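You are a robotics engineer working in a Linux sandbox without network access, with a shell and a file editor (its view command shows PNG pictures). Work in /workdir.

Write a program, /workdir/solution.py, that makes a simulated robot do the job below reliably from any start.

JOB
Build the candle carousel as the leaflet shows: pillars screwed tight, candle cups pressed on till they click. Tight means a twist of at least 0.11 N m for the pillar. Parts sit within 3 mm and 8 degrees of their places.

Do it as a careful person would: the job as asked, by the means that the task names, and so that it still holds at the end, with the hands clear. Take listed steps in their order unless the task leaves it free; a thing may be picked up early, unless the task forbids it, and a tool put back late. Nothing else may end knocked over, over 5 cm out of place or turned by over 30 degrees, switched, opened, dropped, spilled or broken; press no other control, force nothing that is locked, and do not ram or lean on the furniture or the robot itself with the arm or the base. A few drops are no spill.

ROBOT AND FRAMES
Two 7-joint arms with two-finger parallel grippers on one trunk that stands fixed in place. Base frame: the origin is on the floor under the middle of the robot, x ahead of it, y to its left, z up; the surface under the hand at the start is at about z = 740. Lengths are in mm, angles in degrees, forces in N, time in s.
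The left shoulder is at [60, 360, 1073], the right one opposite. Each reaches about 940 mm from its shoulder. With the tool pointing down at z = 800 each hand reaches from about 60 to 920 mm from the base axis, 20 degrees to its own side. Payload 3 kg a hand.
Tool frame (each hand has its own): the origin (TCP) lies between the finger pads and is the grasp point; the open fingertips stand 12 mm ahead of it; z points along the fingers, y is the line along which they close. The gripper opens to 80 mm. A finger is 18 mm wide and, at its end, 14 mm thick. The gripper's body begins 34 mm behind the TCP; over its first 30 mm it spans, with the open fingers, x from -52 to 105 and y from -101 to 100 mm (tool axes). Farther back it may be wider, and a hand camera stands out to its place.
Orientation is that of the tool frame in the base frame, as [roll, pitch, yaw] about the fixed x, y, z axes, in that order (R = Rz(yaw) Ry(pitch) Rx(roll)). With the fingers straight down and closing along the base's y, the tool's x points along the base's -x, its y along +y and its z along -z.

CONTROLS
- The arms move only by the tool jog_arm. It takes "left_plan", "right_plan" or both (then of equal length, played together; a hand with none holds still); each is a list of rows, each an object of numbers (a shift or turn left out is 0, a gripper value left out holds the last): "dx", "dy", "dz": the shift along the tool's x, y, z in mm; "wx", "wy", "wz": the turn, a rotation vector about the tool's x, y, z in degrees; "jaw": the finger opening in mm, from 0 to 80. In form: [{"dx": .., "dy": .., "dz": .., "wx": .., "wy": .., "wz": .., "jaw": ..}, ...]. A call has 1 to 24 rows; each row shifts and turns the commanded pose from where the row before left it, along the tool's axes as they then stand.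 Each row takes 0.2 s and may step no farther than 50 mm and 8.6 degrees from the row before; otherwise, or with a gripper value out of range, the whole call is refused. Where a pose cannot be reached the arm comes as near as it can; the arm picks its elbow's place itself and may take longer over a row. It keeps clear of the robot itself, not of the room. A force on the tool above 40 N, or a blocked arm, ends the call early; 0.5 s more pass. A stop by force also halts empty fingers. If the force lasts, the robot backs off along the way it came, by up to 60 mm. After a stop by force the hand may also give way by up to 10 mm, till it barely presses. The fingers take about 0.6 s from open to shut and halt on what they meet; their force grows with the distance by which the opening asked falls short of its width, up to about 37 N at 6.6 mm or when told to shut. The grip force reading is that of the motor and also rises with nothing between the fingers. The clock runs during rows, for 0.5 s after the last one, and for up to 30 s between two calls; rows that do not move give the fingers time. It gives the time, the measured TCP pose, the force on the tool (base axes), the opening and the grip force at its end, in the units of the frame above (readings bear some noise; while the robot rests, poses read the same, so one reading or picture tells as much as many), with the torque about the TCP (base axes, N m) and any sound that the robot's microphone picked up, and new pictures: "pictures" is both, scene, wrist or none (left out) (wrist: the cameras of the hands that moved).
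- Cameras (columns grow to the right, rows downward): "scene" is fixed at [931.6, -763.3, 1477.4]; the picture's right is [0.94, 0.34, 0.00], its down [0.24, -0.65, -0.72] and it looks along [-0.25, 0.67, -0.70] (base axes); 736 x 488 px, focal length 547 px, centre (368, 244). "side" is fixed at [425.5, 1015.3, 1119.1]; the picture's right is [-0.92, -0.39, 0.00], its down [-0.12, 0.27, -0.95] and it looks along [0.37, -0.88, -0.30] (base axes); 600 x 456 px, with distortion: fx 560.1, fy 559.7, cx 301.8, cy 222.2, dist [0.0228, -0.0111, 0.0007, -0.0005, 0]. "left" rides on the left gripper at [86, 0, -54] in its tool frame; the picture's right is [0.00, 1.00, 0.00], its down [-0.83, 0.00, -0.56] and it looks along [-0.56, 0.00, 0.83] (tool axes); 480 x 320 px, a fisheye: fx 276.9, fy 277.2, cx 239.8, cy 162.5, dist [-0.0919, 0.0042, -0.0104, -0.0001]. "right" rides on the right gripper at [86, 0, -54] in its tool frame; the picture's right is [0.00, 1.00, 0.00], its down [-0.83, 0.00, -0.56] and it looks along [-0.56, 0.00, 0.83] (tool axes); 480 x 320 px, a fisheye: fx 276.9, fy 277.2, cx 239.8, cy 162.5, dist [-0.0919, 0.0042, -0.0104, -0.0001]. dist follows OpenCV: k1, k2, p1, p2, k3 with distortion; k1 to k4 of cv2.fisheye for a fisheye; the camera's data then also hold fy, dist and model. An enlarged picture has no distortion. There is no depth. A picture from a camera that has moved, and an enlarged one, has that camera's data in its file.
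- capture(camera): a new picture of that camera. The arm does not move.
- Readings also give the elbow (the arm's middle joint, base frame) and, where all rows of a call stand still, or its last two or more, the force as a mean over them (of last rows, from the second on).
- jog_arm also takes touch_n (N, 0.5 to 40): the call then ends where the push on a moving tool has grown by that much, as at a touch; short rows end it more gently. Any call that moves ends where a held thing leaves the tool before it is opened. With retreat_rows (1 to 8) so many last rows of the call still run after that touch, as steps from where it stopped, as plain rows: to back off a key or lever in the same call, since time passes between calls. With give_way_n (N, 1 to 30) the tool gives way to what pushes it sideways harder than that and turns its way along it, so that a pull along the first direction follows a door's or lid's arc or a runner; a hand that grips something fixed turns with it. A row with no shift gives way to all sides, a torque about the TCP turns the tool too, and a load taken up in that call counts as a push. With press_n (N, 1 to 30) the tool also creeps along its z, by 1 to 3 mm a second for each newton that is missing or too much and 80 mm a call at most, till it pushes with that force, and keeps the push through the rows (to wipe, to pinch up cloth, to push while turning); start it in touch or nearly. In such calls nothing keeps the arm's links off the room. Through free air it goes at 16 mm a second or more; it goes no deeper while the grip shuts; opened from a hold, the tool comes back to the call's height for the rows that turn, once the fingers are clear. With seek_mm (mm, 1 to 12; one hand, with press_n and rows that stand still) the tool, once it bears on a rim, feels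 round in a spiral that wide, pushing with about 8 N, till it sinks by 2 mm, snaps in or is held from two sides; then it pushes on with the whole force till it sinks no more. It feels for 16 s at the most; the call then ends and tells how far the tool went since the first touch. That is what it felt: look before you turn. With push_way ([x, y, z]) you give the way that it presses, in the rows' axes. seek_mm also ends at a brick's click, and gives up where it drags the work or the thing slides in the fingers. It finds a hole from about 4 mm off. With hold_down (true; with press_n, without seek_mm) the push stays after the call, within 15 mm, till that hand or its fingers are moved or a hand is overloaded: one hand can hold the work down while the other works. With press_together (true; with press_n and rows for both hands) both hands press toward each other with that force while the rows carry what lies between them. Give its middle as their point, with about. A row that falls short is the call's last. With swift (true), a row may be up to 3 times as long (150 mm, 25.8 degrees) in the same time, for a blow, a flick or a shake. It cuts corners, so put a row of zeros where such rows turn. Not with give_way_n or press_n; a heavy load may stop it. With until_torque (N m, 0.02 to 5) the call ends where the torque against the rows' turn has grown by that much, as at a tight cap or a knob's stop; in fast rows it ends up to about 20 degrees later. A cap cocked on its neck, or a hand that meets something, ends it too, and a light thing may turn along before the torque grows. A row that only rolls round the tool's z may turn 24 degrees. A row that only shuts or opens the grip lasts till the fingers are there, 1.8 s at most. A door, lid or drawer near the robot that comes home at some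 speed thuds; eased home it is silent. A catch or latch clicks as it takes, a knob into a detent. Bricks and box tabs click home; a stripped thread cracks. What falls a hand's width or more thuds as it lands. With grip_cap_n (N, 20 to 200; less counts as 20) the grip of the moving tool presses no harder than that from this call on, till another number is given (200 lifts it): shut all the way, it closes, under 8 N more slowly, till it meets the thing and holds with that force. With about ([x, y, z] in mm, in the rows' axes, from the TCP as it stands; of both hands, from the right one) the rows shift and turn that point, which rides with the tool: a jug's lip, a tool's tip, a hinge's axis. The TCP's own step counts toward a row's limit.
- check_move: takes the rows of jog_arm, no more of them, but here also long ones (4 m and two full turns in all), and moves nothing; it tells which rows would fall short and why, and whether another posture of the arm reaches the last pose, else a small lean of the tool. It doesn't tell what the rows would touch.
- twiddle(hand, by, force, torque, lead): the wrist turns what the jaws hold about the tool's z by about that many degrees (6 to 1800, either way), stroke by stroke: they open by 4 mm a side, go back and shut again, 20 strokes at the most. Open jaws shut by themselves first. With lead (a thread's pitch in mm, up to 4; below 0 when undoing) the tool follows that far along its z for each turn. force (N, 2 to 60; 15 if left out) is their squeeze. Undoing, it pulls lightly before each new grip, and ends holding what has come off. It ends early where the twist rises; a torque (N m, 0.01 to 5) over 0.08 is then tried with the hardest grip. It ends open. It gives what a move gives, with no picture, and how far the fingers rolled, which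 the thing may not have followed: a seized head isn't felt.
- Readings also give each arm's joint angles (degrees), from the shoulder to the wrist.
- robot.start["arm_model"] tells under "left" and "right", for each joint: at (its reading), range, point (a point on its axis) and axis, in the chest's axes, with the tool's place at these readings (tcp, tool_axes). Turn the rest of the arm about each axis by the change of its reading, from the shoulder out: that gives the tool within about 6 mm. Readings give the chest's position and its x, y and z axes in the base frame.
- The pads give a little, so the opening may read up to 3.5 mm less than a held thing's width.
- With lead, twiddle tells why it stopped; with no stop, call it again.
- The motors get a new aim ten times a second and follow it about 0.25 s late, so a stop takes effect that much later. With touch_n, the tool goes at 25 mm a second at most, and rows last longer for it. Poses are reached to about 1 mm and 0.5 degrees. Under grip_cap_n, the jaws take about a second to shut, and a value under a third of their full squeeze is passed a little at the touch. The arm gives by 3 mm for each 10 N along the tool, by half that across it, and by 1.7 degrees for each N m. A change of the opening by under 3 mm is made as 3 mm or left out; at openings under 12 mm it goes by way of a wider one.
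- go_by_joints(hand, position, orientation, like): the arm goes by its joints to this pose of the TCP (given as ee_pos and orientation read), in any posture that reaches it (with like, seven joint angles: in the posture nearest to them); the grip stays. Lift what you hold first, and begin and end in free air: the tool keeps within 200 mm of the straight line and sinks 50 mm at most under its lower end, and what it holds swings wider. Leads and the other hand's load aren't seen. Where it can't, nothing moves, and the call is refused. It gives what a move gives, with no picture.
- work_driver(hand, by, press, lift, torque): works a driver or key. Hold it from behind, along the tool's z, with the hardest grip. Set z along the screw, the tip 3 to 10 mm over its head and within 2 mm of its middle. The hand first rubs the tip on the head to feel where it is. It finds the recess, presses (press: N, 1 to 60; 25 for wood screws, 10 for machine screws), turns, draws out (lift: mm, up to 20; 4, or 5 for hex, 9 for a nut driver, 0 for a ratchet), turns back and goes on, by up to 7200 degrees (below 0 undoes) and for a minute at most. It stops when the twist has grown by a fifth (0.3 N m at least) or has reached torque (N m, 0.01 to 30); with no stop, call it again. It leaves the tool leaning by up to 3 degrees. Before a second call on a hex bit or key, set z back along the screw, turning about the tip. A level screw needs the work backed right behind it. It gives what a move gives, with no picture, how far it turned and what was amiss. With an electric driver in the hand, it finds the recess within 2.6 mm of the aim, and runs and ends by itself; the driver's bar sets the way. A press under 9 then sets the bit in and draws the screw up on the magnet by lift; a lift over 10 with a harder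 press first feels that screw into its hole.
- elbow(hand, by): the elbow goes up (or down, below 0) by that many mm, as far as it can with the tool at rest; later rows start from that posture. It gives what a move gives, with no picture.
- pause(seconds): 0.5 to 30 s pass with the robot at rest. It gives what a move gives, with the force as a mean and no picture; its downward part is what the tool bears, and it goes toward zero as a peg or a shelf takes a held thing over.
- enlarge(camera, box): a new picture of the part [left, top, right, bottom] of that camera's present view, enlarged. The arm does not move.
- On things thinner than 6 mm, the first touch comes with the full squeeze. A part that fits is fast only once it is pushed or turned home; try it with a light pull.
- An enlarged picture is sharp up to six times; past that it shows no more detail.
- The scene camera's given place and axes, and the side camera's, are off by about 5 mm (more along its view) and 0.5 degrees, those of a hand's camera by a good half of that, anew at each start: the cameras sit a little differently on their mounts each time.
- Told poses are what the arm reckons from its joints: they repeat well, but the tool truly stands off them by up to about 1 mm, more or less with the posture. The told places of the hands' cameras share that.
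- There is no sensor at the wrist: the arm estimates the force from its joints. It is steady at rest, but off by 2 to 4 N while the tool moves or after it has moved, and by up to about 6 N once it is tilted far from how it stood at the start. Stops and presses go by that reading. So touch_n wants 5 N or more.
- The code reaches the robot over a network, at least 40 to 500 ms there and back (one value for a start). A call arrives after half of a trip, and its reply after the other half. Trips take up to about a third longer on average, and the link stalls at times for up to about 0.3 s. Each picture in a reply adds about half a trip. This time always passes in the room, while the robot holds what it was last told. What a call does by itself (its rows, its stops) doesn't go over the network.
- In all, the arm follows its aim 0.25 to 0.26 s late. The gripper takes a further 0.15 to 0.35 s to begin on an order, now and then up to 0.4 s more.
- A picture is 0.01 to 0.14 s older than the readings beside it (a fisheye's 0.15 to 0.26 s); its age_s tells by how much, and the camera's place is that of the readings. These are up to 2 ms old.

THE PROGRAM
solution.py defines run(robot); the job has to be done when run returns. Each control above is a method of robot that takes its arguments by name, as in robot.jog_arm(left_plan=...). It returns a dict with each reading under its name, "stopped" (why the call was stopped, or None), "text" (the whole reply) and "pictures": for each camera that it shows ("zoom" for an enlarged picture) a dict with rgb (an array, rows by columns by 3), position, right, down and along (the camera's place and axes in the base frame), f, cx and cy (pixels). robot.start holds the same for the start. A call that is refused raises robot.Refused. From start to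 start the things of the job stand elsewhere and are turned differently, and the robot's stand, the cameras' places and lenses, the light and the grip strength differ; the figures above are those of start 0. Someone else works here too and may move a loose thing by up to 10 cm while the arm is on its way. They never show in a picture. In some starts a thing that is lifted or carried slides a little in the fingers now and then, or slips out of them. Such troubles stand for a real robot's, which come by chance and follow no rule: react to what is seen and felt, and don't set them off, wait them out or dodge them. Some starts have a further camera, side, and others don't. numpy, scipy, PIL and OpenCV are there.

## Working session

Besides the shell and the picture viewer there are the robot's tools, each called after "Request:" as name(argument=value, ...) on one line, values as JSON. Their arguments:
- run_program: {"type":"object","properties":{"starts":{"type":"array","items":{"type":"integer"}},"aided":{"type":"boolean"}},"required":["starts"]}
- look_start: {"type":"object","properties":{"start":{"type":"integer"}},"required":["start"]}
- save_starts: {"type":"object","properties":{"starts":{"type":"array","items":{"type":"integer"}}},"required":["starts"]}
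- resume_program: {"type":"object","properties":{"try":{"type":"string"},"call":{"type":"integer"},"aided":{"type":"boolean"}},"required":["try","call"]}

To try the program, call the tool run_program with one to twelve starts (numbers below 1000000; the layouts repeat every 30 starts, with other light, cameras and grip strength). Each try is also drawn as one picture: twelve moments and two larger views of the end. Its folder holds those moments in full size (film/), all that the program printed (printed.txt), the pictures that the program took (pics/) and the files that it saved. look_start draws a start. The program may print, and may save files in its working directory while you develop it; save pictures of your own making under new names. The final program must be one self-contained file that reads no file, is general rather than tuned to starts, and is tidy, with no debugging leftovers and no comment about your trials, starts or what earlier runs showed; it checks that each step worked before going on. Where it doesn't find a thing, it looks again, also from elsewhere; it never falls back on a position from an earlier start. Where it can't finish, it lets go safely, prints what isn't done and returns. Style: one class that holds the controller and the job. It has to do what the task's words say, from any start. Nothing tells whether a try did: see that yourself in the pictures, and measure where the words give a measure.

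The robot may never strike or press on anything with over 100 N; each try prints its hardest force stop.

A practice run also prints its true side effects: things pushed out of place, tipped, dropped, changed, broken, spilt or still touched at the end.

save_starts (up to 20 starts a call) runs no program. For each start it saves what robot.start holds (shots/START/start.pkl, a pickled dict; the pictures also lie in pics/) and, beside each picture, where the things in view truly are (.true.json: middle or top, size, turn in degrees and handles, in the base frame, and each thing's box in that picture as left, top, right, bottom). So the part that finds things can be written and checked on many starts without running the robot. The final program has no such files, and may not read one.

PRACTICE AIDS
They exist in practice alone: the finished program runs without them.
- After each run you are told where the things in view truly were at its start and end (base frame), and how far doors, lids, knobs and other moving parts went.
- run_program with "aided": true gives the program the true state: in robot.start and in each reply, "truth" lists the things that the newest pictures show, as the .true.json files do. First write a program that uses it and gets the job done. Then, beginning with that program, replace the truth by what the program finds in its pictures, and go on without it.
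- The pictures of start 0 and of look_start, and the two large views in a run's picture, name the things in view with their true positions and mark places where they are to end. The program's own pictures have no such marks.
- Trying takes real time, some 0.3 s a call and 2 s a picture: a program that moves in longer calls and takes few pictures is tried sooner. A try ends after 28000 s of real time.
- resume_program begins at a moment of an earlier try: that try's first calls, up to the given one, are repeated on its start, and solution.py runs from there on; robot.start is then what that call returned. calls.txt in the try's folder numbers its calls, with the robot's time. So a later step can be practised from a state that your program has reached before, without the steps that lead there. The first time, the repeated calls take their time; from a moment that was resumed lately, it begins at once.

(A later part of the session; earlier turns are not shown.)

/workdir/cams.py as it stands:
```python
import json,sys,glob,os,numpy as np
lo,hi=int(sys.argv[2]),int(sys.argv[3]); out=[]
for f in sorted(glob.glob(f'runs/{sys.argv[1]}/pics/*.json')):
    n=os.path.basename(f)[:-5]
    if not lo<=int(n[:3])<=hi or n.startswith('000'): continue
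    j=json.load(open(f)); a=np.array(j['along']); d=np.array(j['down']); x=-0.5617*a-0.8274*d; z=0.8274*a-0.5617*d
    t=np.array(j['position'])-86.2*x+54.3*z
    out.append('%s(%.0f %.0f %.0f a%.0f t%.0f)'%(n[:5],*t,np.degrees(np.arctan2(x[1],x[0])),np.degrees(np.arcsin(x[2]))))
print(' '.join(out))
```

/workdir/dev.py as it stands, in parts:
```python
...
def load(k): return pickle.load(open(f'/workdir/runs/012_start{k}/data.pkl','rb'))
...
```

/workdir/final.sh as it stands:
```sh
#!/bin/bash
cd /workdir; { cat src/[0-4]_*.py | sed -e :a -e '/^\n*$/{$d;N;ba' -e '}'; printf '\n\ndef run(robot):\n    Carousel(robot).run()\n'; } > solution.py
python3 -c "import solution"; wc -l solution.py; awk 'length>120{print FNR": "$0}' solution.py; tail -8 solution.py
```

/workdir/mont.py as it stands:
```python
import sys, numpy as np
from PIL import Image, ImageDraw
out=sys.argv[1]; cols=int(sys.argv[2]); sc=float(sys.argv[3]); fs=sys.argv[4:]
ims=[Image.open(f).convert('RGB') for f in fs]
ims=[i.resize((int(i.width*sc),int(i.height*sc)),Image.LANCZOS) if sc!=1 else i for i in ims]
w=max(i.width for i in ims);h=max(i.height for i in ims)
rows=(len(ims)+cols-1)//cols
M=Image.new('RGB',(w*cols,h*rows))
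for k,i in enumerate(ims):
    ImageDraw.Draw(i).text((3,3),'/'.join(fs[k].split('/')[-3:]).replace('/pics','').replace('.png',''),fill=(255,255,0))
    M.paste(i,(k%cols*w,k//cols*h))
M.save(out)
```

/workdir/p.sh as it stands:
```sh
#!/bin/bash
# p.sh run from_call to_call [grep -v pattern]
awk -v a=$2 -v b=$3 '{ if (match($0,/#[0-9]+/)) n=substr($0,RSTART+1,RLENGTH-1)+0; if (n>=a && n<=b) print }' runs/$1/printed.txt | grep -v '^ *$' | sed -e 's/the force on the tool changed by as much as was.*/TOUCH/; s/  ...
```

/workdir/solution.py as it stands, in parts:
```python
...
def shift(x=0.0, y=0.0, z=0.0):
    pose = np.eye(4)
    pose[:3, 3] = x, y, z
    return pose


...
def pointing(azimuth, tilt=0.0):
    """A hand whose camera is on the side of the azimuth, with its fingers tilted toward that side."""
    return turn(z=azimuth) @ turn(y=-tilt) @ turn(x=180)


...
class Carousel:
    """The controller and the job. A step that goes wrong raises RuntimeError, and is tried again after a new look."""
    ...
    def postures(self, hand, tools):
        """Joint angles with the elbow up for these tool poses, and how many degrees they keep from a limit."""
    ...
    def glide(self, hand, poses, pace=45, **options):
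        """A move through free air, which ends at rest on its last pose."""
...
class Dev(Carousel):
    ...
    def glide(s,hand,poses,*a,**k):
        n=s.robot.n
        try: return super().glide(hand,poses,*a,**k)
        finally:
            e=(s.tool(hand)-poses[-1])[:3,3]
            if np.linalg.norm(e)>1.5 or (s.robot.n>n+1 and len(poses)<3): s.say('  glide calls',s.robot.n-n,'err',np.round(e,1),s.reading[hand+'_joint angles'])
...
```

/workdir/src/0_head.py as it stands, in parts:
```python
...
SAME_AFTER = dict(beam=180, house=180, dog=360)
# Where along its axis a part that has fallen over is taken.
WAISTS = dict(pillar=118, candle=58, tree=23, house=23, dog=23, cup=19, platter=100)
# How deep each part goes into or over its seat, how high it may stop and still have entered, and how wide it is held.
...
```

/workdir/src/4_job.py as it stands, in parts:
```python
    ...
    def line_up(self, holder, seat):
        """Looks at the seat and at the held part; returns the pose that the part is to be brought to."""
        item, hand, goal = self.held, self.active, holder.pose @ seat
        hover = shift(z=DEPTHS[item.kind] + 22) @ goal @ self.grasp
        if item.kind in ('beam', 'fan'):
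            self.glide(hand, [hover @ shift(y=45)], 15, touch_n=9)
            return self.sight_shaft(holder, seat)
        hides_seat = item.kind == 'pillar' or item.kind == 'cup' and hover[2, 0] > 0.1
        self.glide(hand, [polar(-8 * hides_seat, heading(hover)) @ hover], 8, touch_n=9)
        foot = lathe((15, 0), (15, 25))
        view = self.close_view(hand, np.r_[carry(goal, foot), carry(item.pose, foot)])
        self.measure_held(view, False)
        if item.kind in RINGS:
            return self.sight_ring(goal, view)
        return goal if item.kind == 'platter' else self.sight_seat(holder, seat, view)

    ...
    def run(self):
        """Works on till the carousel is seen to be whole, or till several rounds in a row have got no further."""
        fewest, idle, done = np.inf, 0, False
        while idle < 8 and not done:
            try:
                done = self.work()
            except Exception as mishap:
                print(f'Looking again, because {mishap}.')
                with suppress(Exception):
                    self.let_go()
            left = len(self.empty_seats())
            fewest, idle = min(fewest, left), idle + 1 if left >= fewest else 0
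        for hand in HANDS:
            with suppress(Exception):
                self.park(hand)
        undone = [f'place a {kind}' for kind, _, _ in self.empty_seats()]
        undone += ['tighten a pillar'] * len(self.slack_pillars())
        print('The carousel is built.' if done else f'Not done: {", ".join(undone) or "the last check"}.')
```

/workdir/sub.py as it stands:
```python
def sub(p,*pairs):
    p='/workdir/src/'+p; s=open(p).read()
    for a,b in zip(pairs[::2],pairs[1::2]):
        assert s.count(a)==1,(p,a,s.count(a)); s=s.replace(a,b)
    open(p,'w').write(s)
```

```bash
cd /workdir; W=210 ./p.sh 040_start307 124 132 'fit dog  *[WZ] ' | grep -v 'fit ' | head -12; grep -n -i "40 N\|overload\|above\|backed" runs/040_start304/printed.txt | cut -c1-260 | head -5; grep "^   #" runs/040_start304/printed.txt | grep -v touch_n | cut -c1-220 | head; W=210 ./p.sh 040_start303 158 163 | grep -v 'fit ' | head
```

```text
#124 t492 FOUND dog (645.5 -529.4 751.6 | 118.1 l94.0) seen 0.77 err 0.3 1.5 0.9 yaw 2.1
#125 t492 TRUE [([665.0, -518.0, 749.0], 96, 116.0)]
#125 t492 STANDUP
#125 t492 PICK dog right score 0.0 az -151 tilt 50 (645.4 -529.1 754.0 | 117.7 l97.1)
 #130 right {'touch_n': 9} [663.0, -519.1, 754.7] F [-0.3, 1.3, 3.1] Mz -0.1 w 38.5 row 3: TOUCH
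#130 t536 glide calls 2 err [-1.8 0. -1.8] [14.2, 76.8, -38.1, 56.2, 8.2, 96.0, -41.3]
#130 t536 !!!!! the right hand was stopped on its way: stopped in row 3: TOUCH
296:   #191 right {} [611.0, -438.6, 753.7] F [0.9, -0.4, 4.8] Mz -0.05 w 16.0 row 1 (right hand): the force on the tool passed its limit at 40 N (the readings are from after the []
   #191 right {} [611.0, -438.6, 753.7] F [0.9, -0.4, 4.8] Mz -0.05 w 16.0 row 1 (right hand): the force on the tool passed its limit at 40 N (the readings are from after the []
 #158 left {} [583.1, -170.1, 778.1] F [0.6, 1.2, -2.5] Mz -0.17 w 18.5 ['left hand out of reach, approached as far as the arm can: row 4 (row 4: the arm is stretched; short by 1.0 mm and 7.0 degrees)']
 #161 left {} [582.0, -153.4, 834.6] F [-2.2, 0.8, -1.1] Mz -0.16 w 38.4 ['left hand out of reach, approached as far as the arm can: row 2 (row 2: the arm is stretched; short by 8.0 mm and 7.0 degrees)']
 #162 left {} [582.1, -153.6, 834.5] F [-2.4, 0.9, -1.1] Mz -0.12 w 38.4 ['left hand out of reach, approached as far as the arm can: row 1 (row 1: the arm is stretched; short by 9.0 mm and 8.0 degrees)']
#162 t593 glide calls 3 err [-1.2 17.5 -2.5] [51.3, 75.9, -6.2, 29.3, -11.1, 95.5, -39.3]
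#162 t593 !!!!! the left hand does not reach its goal
```

```bash
cd /workdir; python3 - <<'E'
from sub import sub
sub('0_head.py', "WAISTS = dict(pillar=118, candle=58, tree=23, house=23, dog=23,", "WAISTS = dict(pillar=118, candle=58, tree=23, house=23, dog=16,")
E
./final.sh | head -2; python3 cams.py 039_start311 395 640 | tr ' ' '_' | sed 's/)_/) /g' | fold -w 4000
```

```text
1629 solution.py
                self.park(hand)
404_l(738_27_837_a68_t-10) 407_l(574_-213_822_a90_t-10) 411_z(572_-214_797_a90_t-10) 413_l(614_11_830_a128_t-10) 414_z(613_11_830_a128_t-10) 416_z(615_11_817_a128_t-10) 427_l(615_8_836_a128_t-10) 434_r(687_-262_821_a120_t-10) 438_z(686_-263_796_a120_t-10) 440_z(712_-240_801_a163_t-4) 445_r(619_-420_1099_a180_t0) 447_l(620_420_1100_a180_t0) 450_r(720_-419_1050_a0_t34) 453_l(719_420_1050_a0_t34) 458_r(678_-239_864_a-135_t-10) 459_z(678_-239_864_a-135_t-10) 461_r(736_-254_864_a-75_t-10) 462_z(736_-254_864_a-75_t-10) 466_r(620_-329_1099_a-180_t-0) 469_l(619_330_1101_a180_t0) 473_r(719_-329_1049_a0_t34) 476_l(720_331_1050_a0_t34) 479_l(620_240_1101_a-180_t0) 482_r(620_-239_1099_a-180_t0) 485_l(720_240_1051_a0_t34) 489_r(720_-239_1049_a-0_t34) 495_l(696_417_810_a-149_t0) 499_l(696_418_784_a-149_t0) 501_l(639_185_781_a150_t0) 512_r(547_241_813_a-30_t20) 516_r(548_243_787_a-30_t20) 520_r(753_-329_863_a91_t-5) 523_r(641_-331_825_a91_t-3) 525_r(692_-372_781_a120_t22) 532_r(618_-419_1099_a180_t-0) 534_l(621_420_1100_a180_t0) 537_r(718_-419_1049_a-0_t34) 540_l(721_419_1050_a0_t33) 545_l(593_-140_866_a105_t-10) 546_z(593_-140_866_a105_t-10) 549_l(550_-183_866_a165_t-10) 550_z(550_-183_865_a165_t-10) 553_l(607_-201_809_a64_t0) 557_z(607_-202_784_a63_t0) 561_z(612_204_778_a120_t0) 567_l(621_330_1100_a180_t0) 570_r(618_-330_1100_a-180_t-0) 573_l(720_329_1050_a0_t34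) 577_r(718_-330_1050_a-0_t34) 582_r(583_153_865_a-120_t-10) 583_z(583_153_865_a-120_t-10) 585_r(643_152_865_a-60_t-10) 586_z(643_152_865_a-60_t-10) 589_r(615_204_812_a-77_t-31) 593_z(614_204_787_a-75_t-31) 597_z(614_-449_785_a-90_t33) 604_r(620_-239_1099_a-180_t0) 607_l(621_240_1099_a180_t-0) 610_r(720_-239_1049_a0_t34) 613_l(720_239_1049_a0_t34) 617_r(584_-502_865_a-120_t-10) 618_z(584_-502_865_a-120_t-10) 621_r(644_-502_865_a-60_t-10) 622_z(644_-502_865_a-60_t-10) 626_r(616_-454_812_a89_t50) 630_z(614_-455_786_a89_t50) 633_z(612_-458_786_a-105_t-36) 640_r(617_-419_1100_a-180_t-0)
```

```bash
cd /workdir; P=runs/039_start311/pics; python3 mont.py pics/m1.png 5 0.55 $P/{440_zoom,450_right,458_right,462_zoom,523_right,537_right,545_left,546_zoom,557_zoom,583_zoom}.png; python3 cams.py 039_start301 560 730 | tr ' ' '_' | sed 's/)_/) /g'
```

```text
562_z(830_-162_832_a-108_t-0) 564_r(751_-142_879_a-55_t-0) 565_z(751_-142_879_a-55_t-0) 567_z(750_-139_865_a-55_t-0) 575_r(751_-138_876_a-54_t-0) 578_r(828_-205_857_a-93_t-0) 582_z(829_-204_833_a-93_t-0) 586_r(614_-27_879_a126_t-0) 587_z(614_-27_879_a126_t-0) 589_z(613_-29_866_a126_t-0) 597_r(614_-29_876_a126_t-0) 601_r(826_-247_858_a-123_t0) 605_z(826_-246_832_a-123_t0) 607_r(626_-154_879_a-114_t0) 608_z(626_-154_879_a-114_t0) 610_z(628_-152_866_a-114_t0) 618_r(629_-151_876_a-114_t0) 627_l(614_214_809_a90_t-0) 633_l(620_239_1100_a-180_t0) 635_r(620_-239_1100_a180_t-0) 638_l(720_239_1049_a-0_t34) 641_r(720_-239_1051_a-0_t34) 647_l(661_263_809_a90_t-0) 651_l(659_262_784_a90_t-0) 655_l(646_-88_983_a7_t-0) 656_l(646_-88_983_a7_t-0) 658_l(651_-132_970_a7_t-0) 659_z(651_-132_970_a7_t-0) 669_l(646_-88_948_a7_t0) 673_l(823_370_838_a141_t-0) 677_l(821_369_812_a141_t-0) 679_l(682_-83_1014_a99_t0) 680_l(682_-83_1014_a99_t0) 684_l(720_-78_1007_a96_t0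) 687_l(684_183_813_a117_t1) 694_l(620_420_1101_a180_t-0) 696_r(621_-419_1102_a-180_t-0) 699_l(719_421_1051_a0_t34) 702_r(721_-419_1051_a0_t34) 703_z(720_421_1051_a0_t34) 709_l(685_186_839_a120_t-0) 713_l(683_184_813_a120_t-0) 715_l(682_-82_1015_a98_t-0) 716_l(682_-82_1015_a98_t-0) 720_l(724_-76_1001_a98_t-0) 724_l(683_181_809_a120_t-0)
```

View /workdir/pics/m1.png

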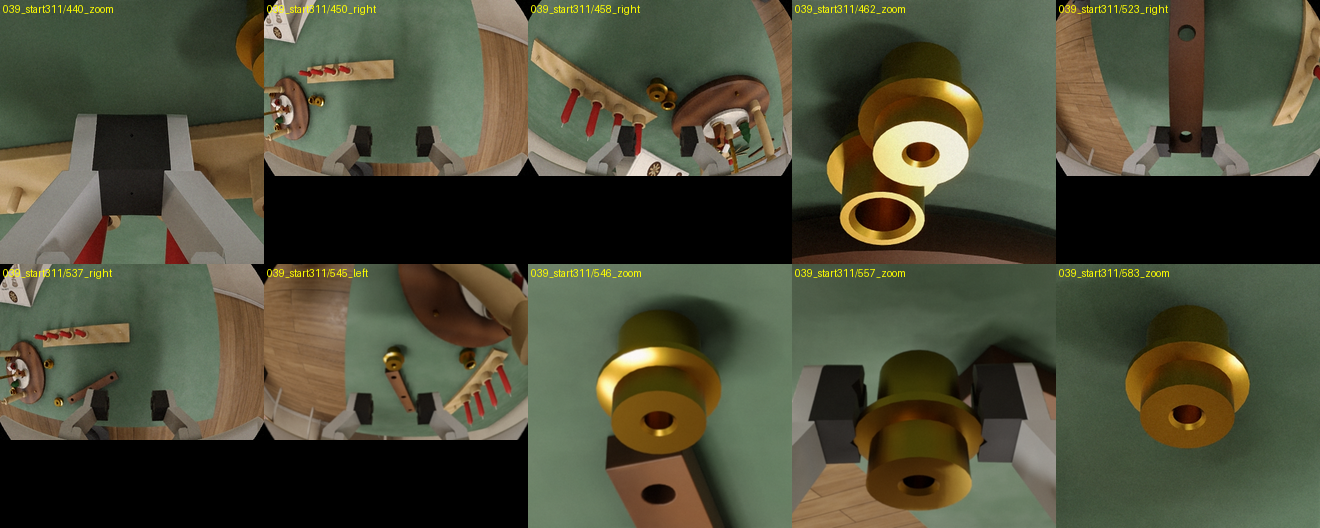

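```bash
cd /workdir; python3 cams.py 039_start301 724 800 | tr ' ' '_' | sed 's/)_/) /g'; ls shots | head -40 | tr '\n' ' '; cat > q7.py <<'E'
import pickle,glob,numpy as np
from types import SimpleNamespace as N
from solution import *
st=pickle.load(open(sorted(glob.glob('shots/*/start.pkl'))[0],'rb'))
c=Carousel(N(start=st))
for az,z in ((99,977),(99,1014),(7,970)):
    h=shift(682,-83,z)@pointing(az)
    T=h@np.array([shift(),shift(y=45),shift(y=-45)])
    j,s=c.postures('left',T); print(T[:,:3,3].round(),j.round(),s.round())
E
python3 q7.py
```

```text
724_l(683_181_809_a120_t-0) 731_l(619_329_1101_a180_t-0) 734_r(620_-329_1101_a-180_t-0) 737_l(720_329_1050_a-0_t34) 741_r(721_-329_1050_a-0_t34) 742_z(720_330_1050_a-0_t34) 748_l(686_182_839_a120_t0) 752_l(684_181_813_a120_t0) 754_l(683_-85_1015_a99_t-0) 755_l(683_-85_1015_a99_t-0) 758_l(724_-76_1002_a99_t-0) 759_z(724_-76_1002_a99_t-0) 768_l(683_-85_1012_a99_t0) 770_l(620_240_1101_a-180_t-0) 773_r(621_-239_1099_a180_t-0) 776_l(719_241_1050_a0_t34) 779_r(721_-239_1050_a-0_t34)
0 1 10 11 12 13 14 15 16 17 18 19 2 20 21 22 23 24 25 26 27 28 29 3 4 5 6 7 8 9 [[682. -83. 977.]
 [726. -76. 977.]
 [638. -90. 977.]] [[ 35.  46.   0.  63.  -0.  71. -46.]
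 [ 33.  61.   0.  36.  -0.  83. -48.]
 [ 38.  38.   0.  76.  -0.  65. -43.]] [35.  8. 48.]
[[ 682.  -83. 1014.]
 [ 726.  -76. 1014.]
 [ 638.  -90. 1014.]] [[ 35.  45.   0.  59.  -0.  76. -46.]
 [ 33.  62.   0.  29.  -0.  88. -48.]
 [ 38.  37.   0.  73.  -0.  70. -43.]] [ 31. -90.  45.]
[[ 682.  -83.  970.]
 [ 687. -128.  970.]
 [ 677.  -38.  970.]] [[  35.   47.    0.   63.   -0.   70. -138.]
 [  38.   60.    0.   40.   -0.   80. -135.]
 [  33.   39.    0.   76.   -0.   65. -140.]] [35. 12. 48.]
```

```bash
cd /workdir; python3 - <<'E'
from sub import sub
sub('4_job.py', '''            self.glide(hand, [hover @ shift(y=45)], 15, touch_n=9)
''', '''            sides = hover @ [shift(y=45), shift(y=-45)]
            self.glide(hand, [sides[np.minimum(self.postures(hand, sides)[1], 15).argmax()]], 15, touch_n=9)
''', 'while idle < 8 and not done', 'while idle < 12 and not done')
sub('0_head.py', "# Where along its axis a part that has fallen over is taken.", "# Where along its axis a part that has fallen over is taken: the dog by its foot, where no pad can wedge.")
E
./final.sh | head -3; cp solution.py final_v4.py; cp -r src src_bak9
```

```text
1630 solution.py
                self.park(hand)
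        undone = [f'place a {kind}' for kind, _, _ in self.empty_seats()]
```

Request:
run_program(starts=[336,340,331,312,313,314,315,316,317,318,319,320])

```text
start 336: the program ran to its end; ended at 1289 s after 555 calls; force stops 0; side effects: none; picture: runs/041_start336/film.png
truly, at the start (base frame, mm): carousel base middle [776.0, -111.0, 761.0], turned 86.0 degrees; carousel platter middle [622.0, 143.0, 825.0], turned -13.0 degrees; dog figure middle [890.0, -276.0, 763.0], turned -140.0 degrees; doghouse figure middle [651.0, -541.0, 762.0], turned -76.0 degrees; fir tree figure middle [906.0, -495.0, 766.0], turned -20.0 degrees; crossbeam middle [633.0, 329.0, 746.0], turned 97.0 degrees; fan wheel middle [888.0, 304.0, 765.0], turned -127.0 degrees; red candle middle [783.0, -272.0, 786.0], turned -88.0 degrees; red candle middle [785.0, -314.0, 786.0], turned -88.0 degrees; red candle middle [786.0, -356.0, 786.0], turned -88.0 degrees; red candle middle [788.0, -398.0, 786.0], turned -88.0 degrees; pillar middle [790.0, -446.0, 819.0], turned 2.0 degrees; pillar middle [791.0, -496.0, 819.0], turned 2.0 degrees; candle cup middle [665.0, -472.0, 754.0], turned -103.0 degrees; candle cup middle [658.0, -299.0, 754.0], turned 113.0 degrees; candle cup middle [675.0, -417.0, 754.0], turned -134.0 degrees
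truly, at the end (base frame, mm): carousel base middle [661.0, -51.0, 761.0], turned -1.0 degrees; carousel platter middle [661.0, -50.0, 849.0], turned 2.0 degrees; dog figure middle [665.0, -84.0, 793.0], turned 1.0 degrees; doghouse figure middle [690.0, -32.0, 792.0], turned 0.0 degrees; fir tree figure middle [631.0, -35.0, 796.0], turned -67.0 degrees; crossbeam middle [661.0, -51.0, 891.0], turned 179.0 degrees; fan wheel middle [660.0, -51.0, 943.0], turned 152.0 degrees; red candle middle [600.0, 13.0, 810.0], turned 151.0 degrees; red candle middle [722.0, -114.0, 810.0], turned -31.0 degrees; red candle middle [724.0, 10.0, 810.0], turned -180.0 degrees; red candle middle [598.0, -112.0, 810.0], turned -75.0 degrees; pillar middle [731.0, -52.0, 832.0], turned 4.0 degrees; pillar middle [591.0, -50.0, 832.0], turned 48.0 degrees; candle cup middle [722.0, -114.0, 774.0], turned -58.0 degrees; candle cup middle [724.0, 10.0, 774.0], turned -117.0 degrees; candle cup middle [600.0, 12.0, 774.0], turned 106.0 degrees
Looking again, because the fan is no longer where it was.
The carousel is built.

start 340: the program ran to its end; ended at 1522 s after 582 calls; force stops 0; side effects: none; picture: runs/041_start340/film.png
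truly, at the start (base frame, mm): carousel base middle [756.0, -41.0, 761.0], turned -91.0 degrees; carousel platter middle [824.0, 160.0, 825.0], turned -179.0 degrees; dog figure middle [651.0, -311.0, 763.0], turned -12.0 degrees; doghouse figure middle [671.0, 101.0, 762.0], turned 7.0 degrees; fir tree figure middle [581.0, -204.0, 766.0], turned 155.0 degrees; crossbeam middle [597.0, 333.0, 746.0], turned -91.0 degrees; fan wheel middle [750.0, 419.0, 765.0], turned 62.0 degrees; red candle middle [875.0, -262.0, 786.0], turned -99.0 degrees; red candle middle [869.0, -304.0, 786.0], turned -99.0 degrees; red candle middle [863.0, -346.0, 786.0], turned -99.0 degrees; red candle middle [856.0, -387.0, 786.0], turned -99.0 degrees; pillar middle [849.0, -434.0, 819.0], turned -9.0 degrees; pillar middle [842.0, -484.0, 819.0], turned -9.0 degrees; candle cup middle [726.0, -407.0, 754.0], turned -128.0 degrees; candle cup middle [760.0, -198.0, 754.0], turned 143.0 degrees; candle cup middle [618.0, -454.0, 754.0], turned -18.0 degrees
truly, at the end (base frame, mm): carousel base middle [661.0, -46.0, 761.0], turned -176.0 degrees; carousel platter middle [662.0, -47.0, 849.0], turned -53.0 degrees; dog figure middle [655.0, -14.0, 793.0], turned -172.0 degrees; doghouse figure middle [635.0, -68.0, 792.0], turned -171.0 degrees; fir tree figure middle [692.0, -60.0, 796.0], turned -137.0 degrees; crossbeam middle [661.0, -46.0, 891.0], turned 4.0 degrees; fan wheel middle [661.0, -47.0, 943.0], turned 7.0 degrees; red candle middle [719.0, 21.0, 810.0], turned -98.0 degrees; red candle middle [728.0, -104.0, 810.0], turned -26.0 degrees; red candle middle [595.0, 11.0, 810.0], turned 170.0 degrees; red candle middle [604.0, -113.0, 810.0], turned -86.0 degrees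; pillar middle [731.0, -41.0, 832.0], turned 105.0 degrees; pillar middle [592.0, -52.0, 832.0], turned 35.0 degrees; candle cup middle [595.0, 11.0, 774.0], turned 121.0 degrees; candle cup middle [718.0, 20.0, 774.0], turned -41.0 degrees; candle cup middle [728.0, -103.0, 774.0], turned 0.0 degrees
Looking again, because the left hand was stopped on its way: stopped in row 5 (left hand): the held thing left the tool; the commanded pose is now the measured one.
The carousel is built.

start 331: the program ran to its end; ended at 1474 s after 578 calls; force stops 0; side effects: none; picture: runs/041_start331/film.png
truly, at the start (base frame, mm): carousel base middle [790.0, 4.0, 761.0], turned -95.0 degrees; carousel platter middle [689.0, 190.0, 825.0], turned -90.0 degrees; dog figure middle [623.0, -60.0, 763.0], turned 1.0 degrees; doghouse figure middle [670.0, -357.0, 762.0], turned 108.0 degrees; fir tree figure middle [779.0, -467.0, 766.0], turned 161.0 degrees; crossbeam middle [615.0, 252.0, 746.0], turned -90.0 degrees; fan wheel middle [821.0, 369.0, 765.0], turned -9.0 degrees; red candle middle [829.0, -163.0, 786.0], turned -93.0 degrees; red candle middle [827.0, -205.0, 786.0], turned -93.0 degrees; red candle middle [825.0, -247.0, 786.0], turned -93.0 degrees; red candle middle [823.0, -289.0, 786.0], turned -93.0 degrees; pillar middle [820.0, -337.0, 819.0], turned -3.0 degrees; pillar middle [818.0, -387.0, 819.0], turned -3.0 degrees; candle cup middle [628.0, 44.0, 754.0], turned -145.0 degrees; candle cup middle [922.0, -233.0, 754.0], turned 150.0 degrees; candle cup middle [641.0, -455.0, 754.0], turned -16.0 degrees
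truly, at the end (base frame, mm): carousel base middle [676.0, -89.0, 761.0], turned -168.0 degrees; carousel platter middle [675.0, -89.0, 849.0], turned -108.0 degrees; dog figure middle [685.0, -122.0, 793.0], turned 11.0 degrees; doghouse figure middle [700.0, -66.0, 792.0], turned -168.0 degrees; fir tree figure middle [643.0, -79.0, 796.0], turned 82.0 degrees; crossbeam middle [675.0, -89.0, 891.0], turned -167.0 degrees; fan wheel middle [676.0, -90.0, 943.0], turned -48.0 degrees; red candle middle [750.0, -137.0, 810.0], turned -33.0 degrees; red candle middle [629.0, -164.0, 810.0], turned -107.0 degrees; red candle middle [602.0, -42.0, 810.0], turned 163.0 degrees; red candle middle [723.0, -15.0, 810.0], turned 163.0 degrees; pillar middle [744.0, -74.0, 832.0], turned 16.0 degrees; pillar middle [608.0, -104.0, 832.0], turned 32.0 degrees; candle cup middle [723.0, -16.0, 774.0], turned -162.0 degrees; candle cup middle [629.0, -163.0, 774.0], turned -140.0 degrees; candle cup middle [750.0, -137.0, 774.0], turned 81.0 degrees
Looking again, because the platter is no longer where it was.
The carousel is built.

start 312: the program ran to its end; ended at 1354 s after 544 calls; force stops 0; side effects: none; picture: runs/041_start312/film.png
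truly, at the start (base frame, mm): carousel base middle [775.0, -87.0, 761.0], turned 91.0 degrees; carousel platter middle [607.0, 99.0, 825.0], turned -85.0 degrees; dog figure middle [620.0, -216.0, 763.0], turned -108.0 degrees; doghouse figure middle [679.0, -365.0, 762.0], turned -89.0 degrees; fir tree figure middle [612.0, -459.0, 766.0], turned -154.0 degrees; crossbeam middle [647.0, 306.0, 746.0], turned -64.0 degrees; fan wheel middle [852.0, 295.0, 765.0], turned 53.0 degrees; red candle middle [754.0, -246.0, 786.0], turned -94.0 degrees; red candle middle [751.0, -287.0, 786.0], turned -94.0 degrees; red candle middle [748.0, -329.0, 786.0], turned -94.0 degrees; red candle middle [745.0, -371.0, 786.0], turned -94.0 degrees; pillar middle [741.0, -419.0, 819.0], turned -4.0 degrees; pillar middle [737.0, -469.0, 819.0], turned -4.0 degrees; candle cup middle [779.0, -598.0, 754.0], turned -31.0 degrees; candle cup middle [853.0, -525.0, 754.0], turned -109.0 degrees; candle cup middle [829.0, -329.0, 754.0], turned 111.0 degrees
truly, at the end (base frame, mm): carousel base middle [687.0, -79.0, 761.0], turned 7.0 degrees; carousel platter middle [687.0, -80.0, 849.0], turned 68.0 degrees; dog figure middle [679.0, -46.0, 793.0], turned -171.0 degrees; doghouse figure middle [660.0, -101.0, 792.0], turned -172.0 degrees; fir tree figure middle [718.0, -92.0, 796.0], turned -57.0 degrees; crossbeam middle [687.0, -79.0, 891.0], turned -173.0 degrees; fan wheel middle [687.0, -80.0, 943.0], turned 8.0 degrees; red candle middle [740.0, -10.0, 810.0], turned -84.0 degrees; red candle middle [632.0, -149.0, 810.0], turned -83.0 degrees; red candle middle [617.0, -25.0, 810.0], turned 157.0 degrees; red candle middle [756.0, -133.0, 810.0], turned -8.0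 degrees; pillar middle [756.0, -71.0, 832.0], turned 0.0 degrees; pillar middle [617.0, -88.0, 832.0], turned 22.0 degrees; candle cup middle [632.0, -148.0, 774.0], turned -3.0 degrees; candle cup middle [618.0, -25.0, 774.0], turned -130.0 degrees; candle cup middle [741.0, -10.0, 774.0], turned 30.0 degrees
The carousel is built.

start 313: the program ran to its end; ended at 1302 s after 556 calls; force stops 0; side effects: none; picture: runs/041_start313/film.png
truly, at the start (base frame, mm): carousel base middle [780.0, -9.0, 761.0], turned 166.0 degrees; carousel platter middle [677.0, 217.0, 825.0], turned -87.0 degrees; dog figure middle [578.0, -103.0, 763.0], turned -97.0 degrees; doghouse figure middle [597.0, -268.0, 762.0], turned 106.0 degrees; fir tree figure middle [914.0, -361.0, 766.0], turned -84.0 degrees; crossbeam middle [729.0, 476.0, 746.0], turned -68.0 degrees; fan wheel middle [916.0, 382.0, 765.0], turned -144.0 degrees; red candle middle [752.0, -190.0, 786.0], turned -99.0 degrees; red candle middle [746.0, -231.0, 786.0], turned -99.0 degrees; red candle middle [740.0, -273.0, 786.0], turned -99.0 degrees; red candle middle [733.0, -314.0, 786.0], turned -99.0 degrees; pillar middle [726.0, -362.0, 819.0], turned -9.0 degrees; pillar middle [719.0, -411.0, 819.0], turned -9.0 degrees; candle cup middle [653.0, -306.0, 754.0], turned 172.0 degrees; candle cup middle [631.0, -471.0, 754.0], turned 82.0 degrees; candle cup middle [647.0, -238.0, 754.0], turned -82.0 degrees
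truly, at the end (base frame, mm): carousel base middle [677.0, 14.0, 761.0], turned -177.0 degrees; carousel platter middle [676.0, 14.0, 849.0], turned 64.0 degrees; dog figure middle [672.0, 48.0, 793.0], turned -176.0 degrees; doghouse figure middle [648.0, -5.0, 792.0], turned -175.0 degrees; fir tree figure middle [706.0, -1.0, 796.0], turned 83.0 degrees; crossbeam middle [676.0, 14.0, 891.0], turned 4.0 degrees; fan wheel middle [676.0, 14.0, 943.0], turned 154.0 degrees; red candle middle [618.0, -52.0, 810.0], turned -87.0 degrees; red candle middle [611.0, 73.0, 810.0], turned 154.0 degrees; red candle middle [735.0, 79.0, 810.0], turned 36.0 degrees; red candle middle [742.0, -44.0, 810.0], turned -27.0 degrees; pillar middle [746.0, 18.0, 832.0], turned 6.0 degrees; pillar middle [607.0, 10.0, 832.0], turned 37.0 degrees; candle cup middle [611.0, 72.0, 774.0], turned 174.0 degrees; candle cup middle [618.0, -51.0, 774.0], turned 55.0 degrees; candle cup middle [735.0, 80.0, 774.0], turned -168.0 degrees
Looking again, because the platter is no longer where it was.
The carousel is built.

start 314: the program ran to its end; ended at 1221 s after 527 calls; force stops 0; side effects: none; picture: runs/041_start314/film.png
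truly, at the start (base frame, mm): carousel base middle [737.0, 98.0, 761.0], turned 82.0 degrees; carousel platter middle [605.0, 334.0, 825.0], turned -5.0 degrees; dog figure middle [682.0, -217.0, 763.0], turned -19.0 degrees; doghouse figure middle [579.0, -84.0, 762.0], turned -20.0 degrees; fir tree figure middle [621.0, -130.0, 766.0], turned 118.0 degrees; crossbeam middle [651.0, 582.0, 746.0], turned -96.0 degrees; fan wheel middle [811.0, 429.0, 765.0], turned 70.0 degrees; red candle middle [760.0, -104.0, 786.0], turned -94.0 degrees; red candle middle [757.0, -146.0, 786.0], turned -94.0 degrees; red candle middle [754.0, -188.0, 786.0], turned -94.0 degrees; red candle middle [751.0, -230.0, 786.0], turned -94.0 degrees; pillar middle [747.0, -278.0, 819.0], turned -4.0 degrees; pillar middle [743.0, -327.0, 819.0], turned -4.0 degrees; candle cup middle [556.0, -10.0, 754.0], turned -37.0 degrees; candle cup middle [824.0, -91.0, 754.0], turned 94.0 degrees; candle cup middle [871.0, -164.0, 754.0], turned -64.0 degrees
truly, at the end (base frame, mm): carousel base middle [699.0, 29.0, 761.0], turned 151.0 degrees; carousel platter middle [699.0, 29.0, 849.0], turned 150.0 degrees; dog figure middle [713.0, 59.0, 793.0], turned 150.0 degrees; doghouse figure middle [664.0, 28.0, 792.0], turned 150.0 degrees; fir tree figure middle [715.0, -1.0, 796.0], turned 147.0 degrees; crossbeam middle [698.0, 29.0, 891.0], turned -29.0 degrees; fan wheel middle [699.0, 28.0, 943.0], turned 31.0 degrees; red candle middle [723.0, -56.0, 810.0], turned -75.0 degrees; red candle middle [614.0, 5.0, 810.0], turned -119.0 degrees; red candle middle [675.0, 113.0, 810.0], turned -71.0 degrees; red candle middle [783.0, 52.0, 810.0], turned -87.0 degrees; pillar middle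 [760.0, -5.0, 832.0], turned -2.0 degrees; pillar middle [638.0, 63.0, 832.0], turned 30.0 degrees; candle cup middle [783.0, 52.0, 774.0], turned 178.0 degrees; candle cup middle [723.0, -56.0, 774.0], turned -161.0 degrees; candle cup middle [614.0, 5.0, 774.0], turned -50.0 degrees
The carousel is built.

start 315: the program ran to its end; ended at 1480 s after 617 calls; force stops 0; side effects: none; picture: runs/041_start315/film.png
truly, at the start (base frame, mm): carousel base middle [784.0, 35.0, 761.0], turned -90.0 degrees; carousel platter middle [620.0, 276.0, 825.0], turned -102.0 degrees; dog figure middle [636.0, -431.0, 763.0], turned -86.0 degrees; doghouse figure middle [619.0, 94.0, 762.0], turned -4.0 degrees; fir tree figure middle [698.0, -250.0, 766.0], turned -82.0 degrees; crossbeam middle [668.0, 457.0, 746.0], turned -95.0 degrees; fan wheel middle [941.0, 341.0, 765.0], turned 43.0 degrees; red candle middle [776.0, -124.0, 786.0], turned -91.0 degrees; red candle middle [775.0, -166.0, 786.0], turned -91.0 degrees; red candle middle [774.0, -208.0, 786.0], turned -91.0 degrees; red candle middle [773.0, -250.0, 786.0], turned -91.0 degrees; pillar middle [773.0, -298.0, 819.0], turned -1.0 degrees; pillar middle [772.0, -348.0, 819.0], turned -1.0 degrees; candle cup middle [575.0, -112.0, 754.0], turned 49.0 degrees; candle cup middle [736.0, -444.0, 754.0], turned -87.0 degrees; candle cup middle [593.0, -255.0, 754.0], turned 61.0 degrees
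truly, at the end (base frame, mm): carousel base middle [664.0, -5.0, 761.0], turned -168.0 degrees; carousel platter middle [664.0, -5.0, 849.0], turned -111.0 degrees; dog figure middle [672.0, -38.0, 793.0], turned 10.0 degrees; doghouse figure middle [690.0, 17.0, 792.0], turned 7.0 degrees; fir tree figure middle [633.0, 8.0, 796.0], turned -71.0 degrees; crossbeam middle [664.0, -5.0, 891.0], turned 12.0 degrees; fan wheel middle [664.0, -5.0, 943.0], turned -51.0 degrees; red candle middle [617.0, -79.0, 810.0], turned -78.0 degrees; red candle middle [738.0, -53.0, 810.0], turned -17.0 degrees; red candle middle [591.0, 43.0, 810.0], turned 163.0 degrees; red candle middle [712.0, 69.0, 810.0], turned 162.0 degrees; pillar middle [733.0, 10.0, 832.0], turned 16.0 degrees; pillar middle [596.0, -20.0, 832.0], turned 28.0 degrees; candle cup middle [712.0, 69.0, 774.0], turned -89.0 degrees; candle cup middle [738.0, -53.0, 774.0], turned 19.0 degrees; candle cup middle [591.0, 43.0, 774.0], turned -129.0 degrees
The carousel is built.

start 316: the program ran to its end; ended at 1408 s after 571 calls; force stops 0; side effects: none; picture: runs/041_start316/film.png
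truly, at the start (base frame, mm): carousel base middle [772.0, 0.0, 761.0], turned -97.0 degrees; carousel platter middle [670.0, 204.0, 825.0], turned 0.0 degrees; dog figure middle [677.0, -345.0, 763.0], turned -93.0 degrees; doghouse figure middle [636.0, -155.0, 762.0], turned -103.0 degrees; fir tree figure middle [857.0, -486.0, 766.0], turned -5.0 degrees; crossbeam middle [696.0, 375.0, 746.0], turned 78.0 degrees; fan wheel middle [862.0, 344.0, 765.0], turned -56.0 degrees; red candle middle [812.0, -176.0, 786.0], turned -109.0 degrees; red candle middle [798.0, -216.0, 786.0], turned -109.0 degrees; red candle middle [784.0, -255.0, 786.0], turned -109.0 degrees; red candle middle [771.0, -295.0, 786.0], turned -109.0 degrees; pillar middle [755.0, -340.0, 819.0], turned -19.0 degrees; pillar middle [738.0, -387.0, 819.0], turned -19.0 degrees; candle cup middle [584.0, -116.0, 754.0], turned -78.0 degrees; candle cup middle [600.0, -219.0, 754.0], turned -12.0 degrees; candle cup middle [699.0, -512.0, 754.0], turned -24.0 degrees
truly, at the end (base frame, mm): carousel base middle [668.0, -8.0, 761.0], turned -166.0 degrees; carousel platter middle [668.0, -7.0, 849.0], turned 16.0 degrees; dog figure middle [680.0, -39.0, 793.0], turned 16.0 degrees; doghouse figure middle [692.0, 18.0, 792.0], turned 16.0 degrees; fir tree figure middle [635.0, 1.0, 796.0], turned -63.0 degrees; crossbeam middle [668.0, -7.0, 891.0], turned -166.0 degrees; fan wheel middle [668.0, -7.0, 943.0], turned -105.0 degrees; red candle middle [743.0, -53.0, 810.0], turned -31.0 degrees; red candle middle [622.0, -83.0, 810.0], turned -90.0 degrees; red candle middle [592.0, 38.0, 810.0], turned 149.0 degrees; red candle middle [713.0, 68.0, 810.0], turned 149.0 degrees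; pillar middle [736.0, 9.0, 832.0], turned 19.0 degrees; pillar middle [600.0, -25.0, 832.0], turned 27.0 degrees; candle cup middle [713.0, 67.0, 774.0], turned 129.0 degrees; candle cup middle [593.0, 37.0, 774.0], turned -171.0 degrees; candle cup middle [623.0, -83.0, 774.0], turned -14.0 degrees
Looking again, because no way was found to bring the house to its place.
The carousel is built.

start 317: the program ran to its end; ended at 1205 s after 534 calls; force stops 0; side effects: none; picture: runs/041_start317/film.png
truly, at the start (base frame, mm): carousel base middle [761.0, 9.0, 761.0], turned -81.0 degrees; carousel platter middle [660.0, 205.0, 825.0], turned 92.0 degrees; dog figure middle [629.0, -219.0, 763.0], turned 34.0 degrees; doghouse figure middle [688.0, -257.0, 762.0], turned 5.0 degrees; fir tree figure middle [679.0, -495.0, 766.0], turned 31.0 degrees; crossbeam middle [638.0, 364.0, 746.0], turned -63.0 degrees; fan wheel middle [866.0, 400.0, 765.0], turned 73.0 degrees; red candle middle [789.0, -178.0, 786.0], turned -90.0 degrees; red candle middle [789.0, -220.0, 786.0], turned -90.0 degrees; red candle middle [789.0, -262.0, 786.0], turned -90.0 degrees; red candle middle [789.0, -304.0, 786.0], turned -90.0 degrees; pillar middle [789.0, -352.0, 819.0], turned 0.0 degrees; pillar middle [789.0, -402.0, 819.0], turned 0.0 degrees; candle cup middle [571.0, 86.0, 754.0], turned 96.0 degrees; candle cup middle [627.0, -413.0, 754.0], turned -155.0 degrees; candle cup middle [852.0, -293.0, 754.0], turned -86.0 degrees
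truly, at the end (base frame, mm): carousel base middle [659.0, -32.0, 761.0], turned -169.0 degrees; carousel platter middle [659.0, -32.0, 849.0], turned 133.0 degrees; dog figure middle [669.0, -64.0, 793.0], turned 13.0 degrees; doghouse figure middle [684.0, -9.0, 792.0], turned -168.0 degrees; fir tree figure middle [627.0, -22.0, 796.0], turned -46.0 degrees; crossbeam middle [659.0, -32.0, 891.0], turned 11.0 degrees; fan wheel middle [660.0, -33.0, 943.0], turned -2.0 degrees; red candle middle [732.0, -81.0, 810.0], turned -19.0 degrees; red candle middle [587.0, 18.0, 810.0], turned 162.0 degrees; red candle middle [610.0, -105.0, 810.0], turned -79.0 degrees; red candle middle [709.0, 41.0, 810.0], turned 161.0 degrees; pillar middle [728.0, -19.0, 832.0], turned 18.0 degrees; pillar middle [590.0, -45.0, 832.0], turned 26.0 degrees; candle cup middle [709.0, 41.0, 774.0], turned -163.0 degrees; candle cup middle [732.0, -81.0, 774.0], turned -119.0 degrees; candle cup middle [610.0, -104.0, 774.0], turned -162.0 degrees
The carousel is built.

start 318: the program ran to its end; ended at 1356 s after 568 calls; force stops 0; side effects: none; picture: runs/041_start318/film.png
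truly, at the start (base frame, mm): carousel base middle [783.0, -7.0, 761.0], turned -100.0 degrees; carousel platter middle [708.0, 204.0, 825.0], turned -104.0 degrees; dog figure middle [862.0, -210.0, 763.0], turned 104.0 degrees; doghouse figure middle [671.0, -196.0, 762.0], turned 103.0 degrees; fir tree figure middle [679.0, -362.0, 766.0], turned -10.0 degrees; crossbeam middle [588.0, 387.0, 746.0], turned 73.0 degrees; fan wheel middle [875.0, 385.0, 765.0], turned -82.0 degrees; red candle middle [769.0, -176.0, 786.0], turned -83.0 degrees; red candle middle [774.0, -217.0, 786.0], turned -83.0 degrees; red candle middle [779.0, -259.0, 786.0], turned -83.0 degrees; red candle middle [784.0, -301.0, 786.0], turned -83.0 degrees; pillar middle [790.0, -348.0, 819.0], turned 7.0 degrees; pillar middle [797.0, -398.0, 819.0], turned 7.0 degrees; candle cup middle [557.0, 121.0, 754.0], turned 45.0 degrees; candle cup middle [654.0, -486.0, 754.0], turned -74.0 degrees; candle cup middle [600.0, -26.0, 754.0], turned -45.0 degrees
truly, at the end (base frame, mm): carousel base middle [660.0, -21.0, 761.0], turned -174.0 degrees; carousel platter middle [660.0, -21.0, 849.0], turned -117.0 degrees; dog figure middle [664.0, -55.0, 793.0], turned 2.0 degrees; doghouse figure middle [688.0, -2.0, 792.0], turned -175.0 degrees; fir tree figure middle [630.0, -5.0, 796.0], turned -82.0 degrees; crossbeam middle [660.0, -21.0, 891.0], turned -174.0 degrees; fan wheel middle [660.0, -21.0, 943.0], turned -148.0 degrees; red candle middle [716.0, 47.0, 810.0], turned -84.0 degrees; red candle middle [728.0, -77.0, 810.0], turned -24.0 degrees; red candle middle [605.0, -89.0, 810.0], turned -84.0 degrees; red candle middle [592.0, 35.0, 810.0], turned 171.0 degrees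; pillar middle [730.0, -14.0, 832.0], turned 11.0 degrees; pillar middle [591.0, -28.0, 832.0], turned 53.0 degrees; candle cup middle [716.0, 47.0, 774.0], turned 65.0 degrees; candle cup middle [605.0, -89.0, 774.0], turned -84.0 degrees; candle cup middle [593.0, 35.0, 774.0], turned 155.0 degrees
The carousel is built.

start 319: the program ran to its end; ended at 1055 s after 354 calls; force stops 0; side effects: none; picture: runs/041_start319/film.png
truly, at the start (base frame, mm): carousel base middle [744.0, 100.0, 761.0], turned -90.0 degrees; carousel platter middle [630.0, 292.0, 825.0], turned -83.0 degrees; dog figure middle [887.0, 112.0, 763.0], turned 5.0 degrees; doghouse figure middle [897.0, -313.0, 762.0], turned -105.0 degrees; fir tree figure middle [954.0, -377.0, 766.0], turned -37.0 degrees; crossbeam middle [765.0, 555.0, 746.0], turned 167.0 degrees; fan wheel middle [815.0, 338.0, 765.0], turned 178.0 degrees; red candle middle [740.0, -125.0, 786.0], turned -93.0 degrees; red candle middle [738.0, -167.0, 786.0], turned -93.0 degrees; red candle middle [736.0, -209.0, 786.0], turned -93.0 degrees; red candle middle [734.0, -251.0, 786.0], turned -93.0 degrees; pillar middle [732.0, -299.0, 819.0], turned -3.0 degrees; pillar middle [729.0, -349.0, 819.0], turned -3.0 degrees; candle cup middle [594.0, 170.0, 754.0], turned -169.0 degrees; candle cup middle [816.0, -192.0, 754.0], turned -8.0 degrees; candle cup middle [666.0, -152.0, 754.0], turned 120.0 degrees
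truly, at the end (base frame, mm): carousel base middle [646.0, -3.0, 761.0], turned -168.0 degrees; carousel platter middle [647.0, -3.0, 849.0], turned -156.0 degrees; dog figure middle [887.0, 112.0, 763.0], turned 5.0 degrees; doghouse figure middle [638.0, -511.0, 762.0], turned 28.0 degrees; fir tree figure middle [665.0, 24.0, 781.0], turned -95.0 degrees; crossbeam middle [765.0, 555.0, 746.0], turned 167.0 degrees; fan wheel middle [815.0, 338.0, 765.0], turned 178.0 degrees; red candle middle [740.0, -125.0, 786.0], turned -93.0 degrees; red candle middle [738.0, -167.0, 786.0], turned -93.0 degrees; red candle middle [736.0, -209.0, 786.0], turned -93.0 degrees; red candle middle [734.0, -251.0, 786.0], turned -93.0 degrees; pillar middle [715.0, 12.0, 832.0], turned 13.0 degrees; pillar middle [578.0, -17.0, 832.0], turned 31.0 degrees; candle cup middle [594.0, 170.0, 754.0], turned -169.0 degrees; candle cup middle [816.0, -192.0, 754.0], turned -8.0 degrees; candle cup middle [666.0, -152.0, 754.0], turned 120.0 degrees
Looking again, because the left hand was stopped on its way: stopped in row 2 (left hand): the held thing left the tool; the commanded pose is now the measured one.
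Looking again, because the tree is not to be seen.
Looking again, because the tree is not to be seen.
Looking again, because the tree is not to be seen.
Looking again, because the tree is not to be seen.
Looking again, because the tree is not to be seen.
Looking again, because the tree is not to be seen.
Looking again, because the tree is not to be seen.
Looking again, because the tree is not to be seen.
Looking again, because the tree is not to be seen.
Looking again, because the tree is not to be seen.
Looking again, because the tree is not to be seen.
Looking again, because the tree is not to be seen.
Not done: place a tree, place a house, place a dog, place a cup, place a cup, place a cup, place a cup, place a beam, place a fan.

start 320: the program ran to its end; ended at 1430 s after 616 calls; force stops 0; side effects: none; picture: runs/041_start320/film.png
truly, at the start (base frame, mm): carousel base middle [730.0, -10.0, 761.0], turned -90.0 degrees; carousel platter middle [677.0, 244.0, 825.0], turned -107.0 degrees; dog figure middle [650.0, -362.0, 763.0], turned -130.0 degrees; doghouse figure middle [692.0, -234.0, 762.0], turned -31.0 degrees; fir tree figure middle [912.0, -110.0, 766.0], turned -45.0 degrees; crossbeam middle [607.0, 471.0, 746.0], turned -85.0 degrees; fan wheel middle [752.0, 443.0, 765.0], turned 164.0 degrees; red candle middle [780.0, -161.0, 786.0], turned -87.0 degrees; red candle middle [782.0, -203.0, 786.0], turned -87.0 degrees; red candle middle [784.0, -245.0, 786.0], turned -87.0 degrees; red candle middle [786.0, -287.0, 786.0], turned -87.0 degrees; pillar middle [789.0, -335.0, 819.0], turned 3.0 degrees; pillar middle [791.0, -385.0, 819.0], turned 3.0 degrees; candle cup middle [709.0, -169.0, 754.0],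 turned -117.0 degrees; candle cup middle [817.0, -465.0, 754.0], turned -61.0 degrees; candle cup middle [704.0, -344.0, 754.0], turned 23.0 degrees
truly, at the end (base frame, mm): carousel base middle [662.0, -36.0, 761.0], turned -171.0 degrees; carousel platter middle [662.0, -36.0, 849.0], turned -110.0 degrees; dog figure middle [671.0, -69.0, 793.0], turned 9.0 degrees; doghouse figure middle [688.0, -14.0, 792.0], turned 12.0 degrees; fir tree figure middle [630.0, -25.0, 796.0], turned 10.0 degrees; crossbeam middle [662.0, -36.0, 891.0], turned 9.0 degrees; fan wheel middle [662.0, -36.0, 943.0], turned 115.0 degrees; red candle middle [592.0, 16.0, 810.0], turned 160.0 degrees; red candle middle [714.0, 35.0, 810.0], turned 160.0 degrees; red candle middle [733.0, -89.0, 810.0], turned -20.0 degrees; red candle middle [610.0, -107.0, 810.0], turned -66.0 degrees; pillar middle [731.0, -26.0, 832.0], turned 15.0 degrees; pillar middle [593.0, -46.0, 832.0], turned 26.0 degrees; candle cup middle [714.0, 34.0, 774.0], turned -179.0 degrees; candle cup middle [610.0, -107.0, 774.0], turned -21.0 degrees; candle cup middle [592.0, 16.0, 774.0], turned -84.0 degrees
The carousel is built.
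```

```bash
cd /workdir; python3 cams.py 041_start319 195 270 | tr ' ' '_' | sed 's/)_/) /g'; ls runs/041_start319/film
```

```text
202_r(592_-553_864_a-135_t-10) 203_z(592_-553_864_a-135_t-10) 205_r(650_-569_865_a-75_t-10) 206_z(650_-569_865_a-75_t-10) 210_r(943_-376_820_a-15_t43) 214_z(943_-376_796_a-15_t43) 217_z(561_-192_790_a-60_t43) 231_l(568_-201_819_a-180_t-30) 236_z(570_-200_794_a-180_t-30) 239_l(632_26_877_a112_t-30) 240_z(632_26_877_a112_t-30) 242_z(633_27_862_a112_t-30) 246_l(620_240_1100_a180_t-0) 250_r(619_-240_1100_a-180_t-0) 253_l(719_240_1050_a0_t34) 256_r(719_-240_1050_a0_t34) 260_l(620_420_1100_a180_t-0) 263_r(619_-420_1100_a-180_t-0) 266_l(720_420_1051_a-0_t34) 270_r(719_-421_1050_a0_t34)
00_0s.png
01_27s.png
02_80s.png
03_112s.png
04_161s.png
05_223s.png
06_331s.png
07_416s.png
08_587s.png
09_739s.png
10_977s.png
11_1055s.png
```

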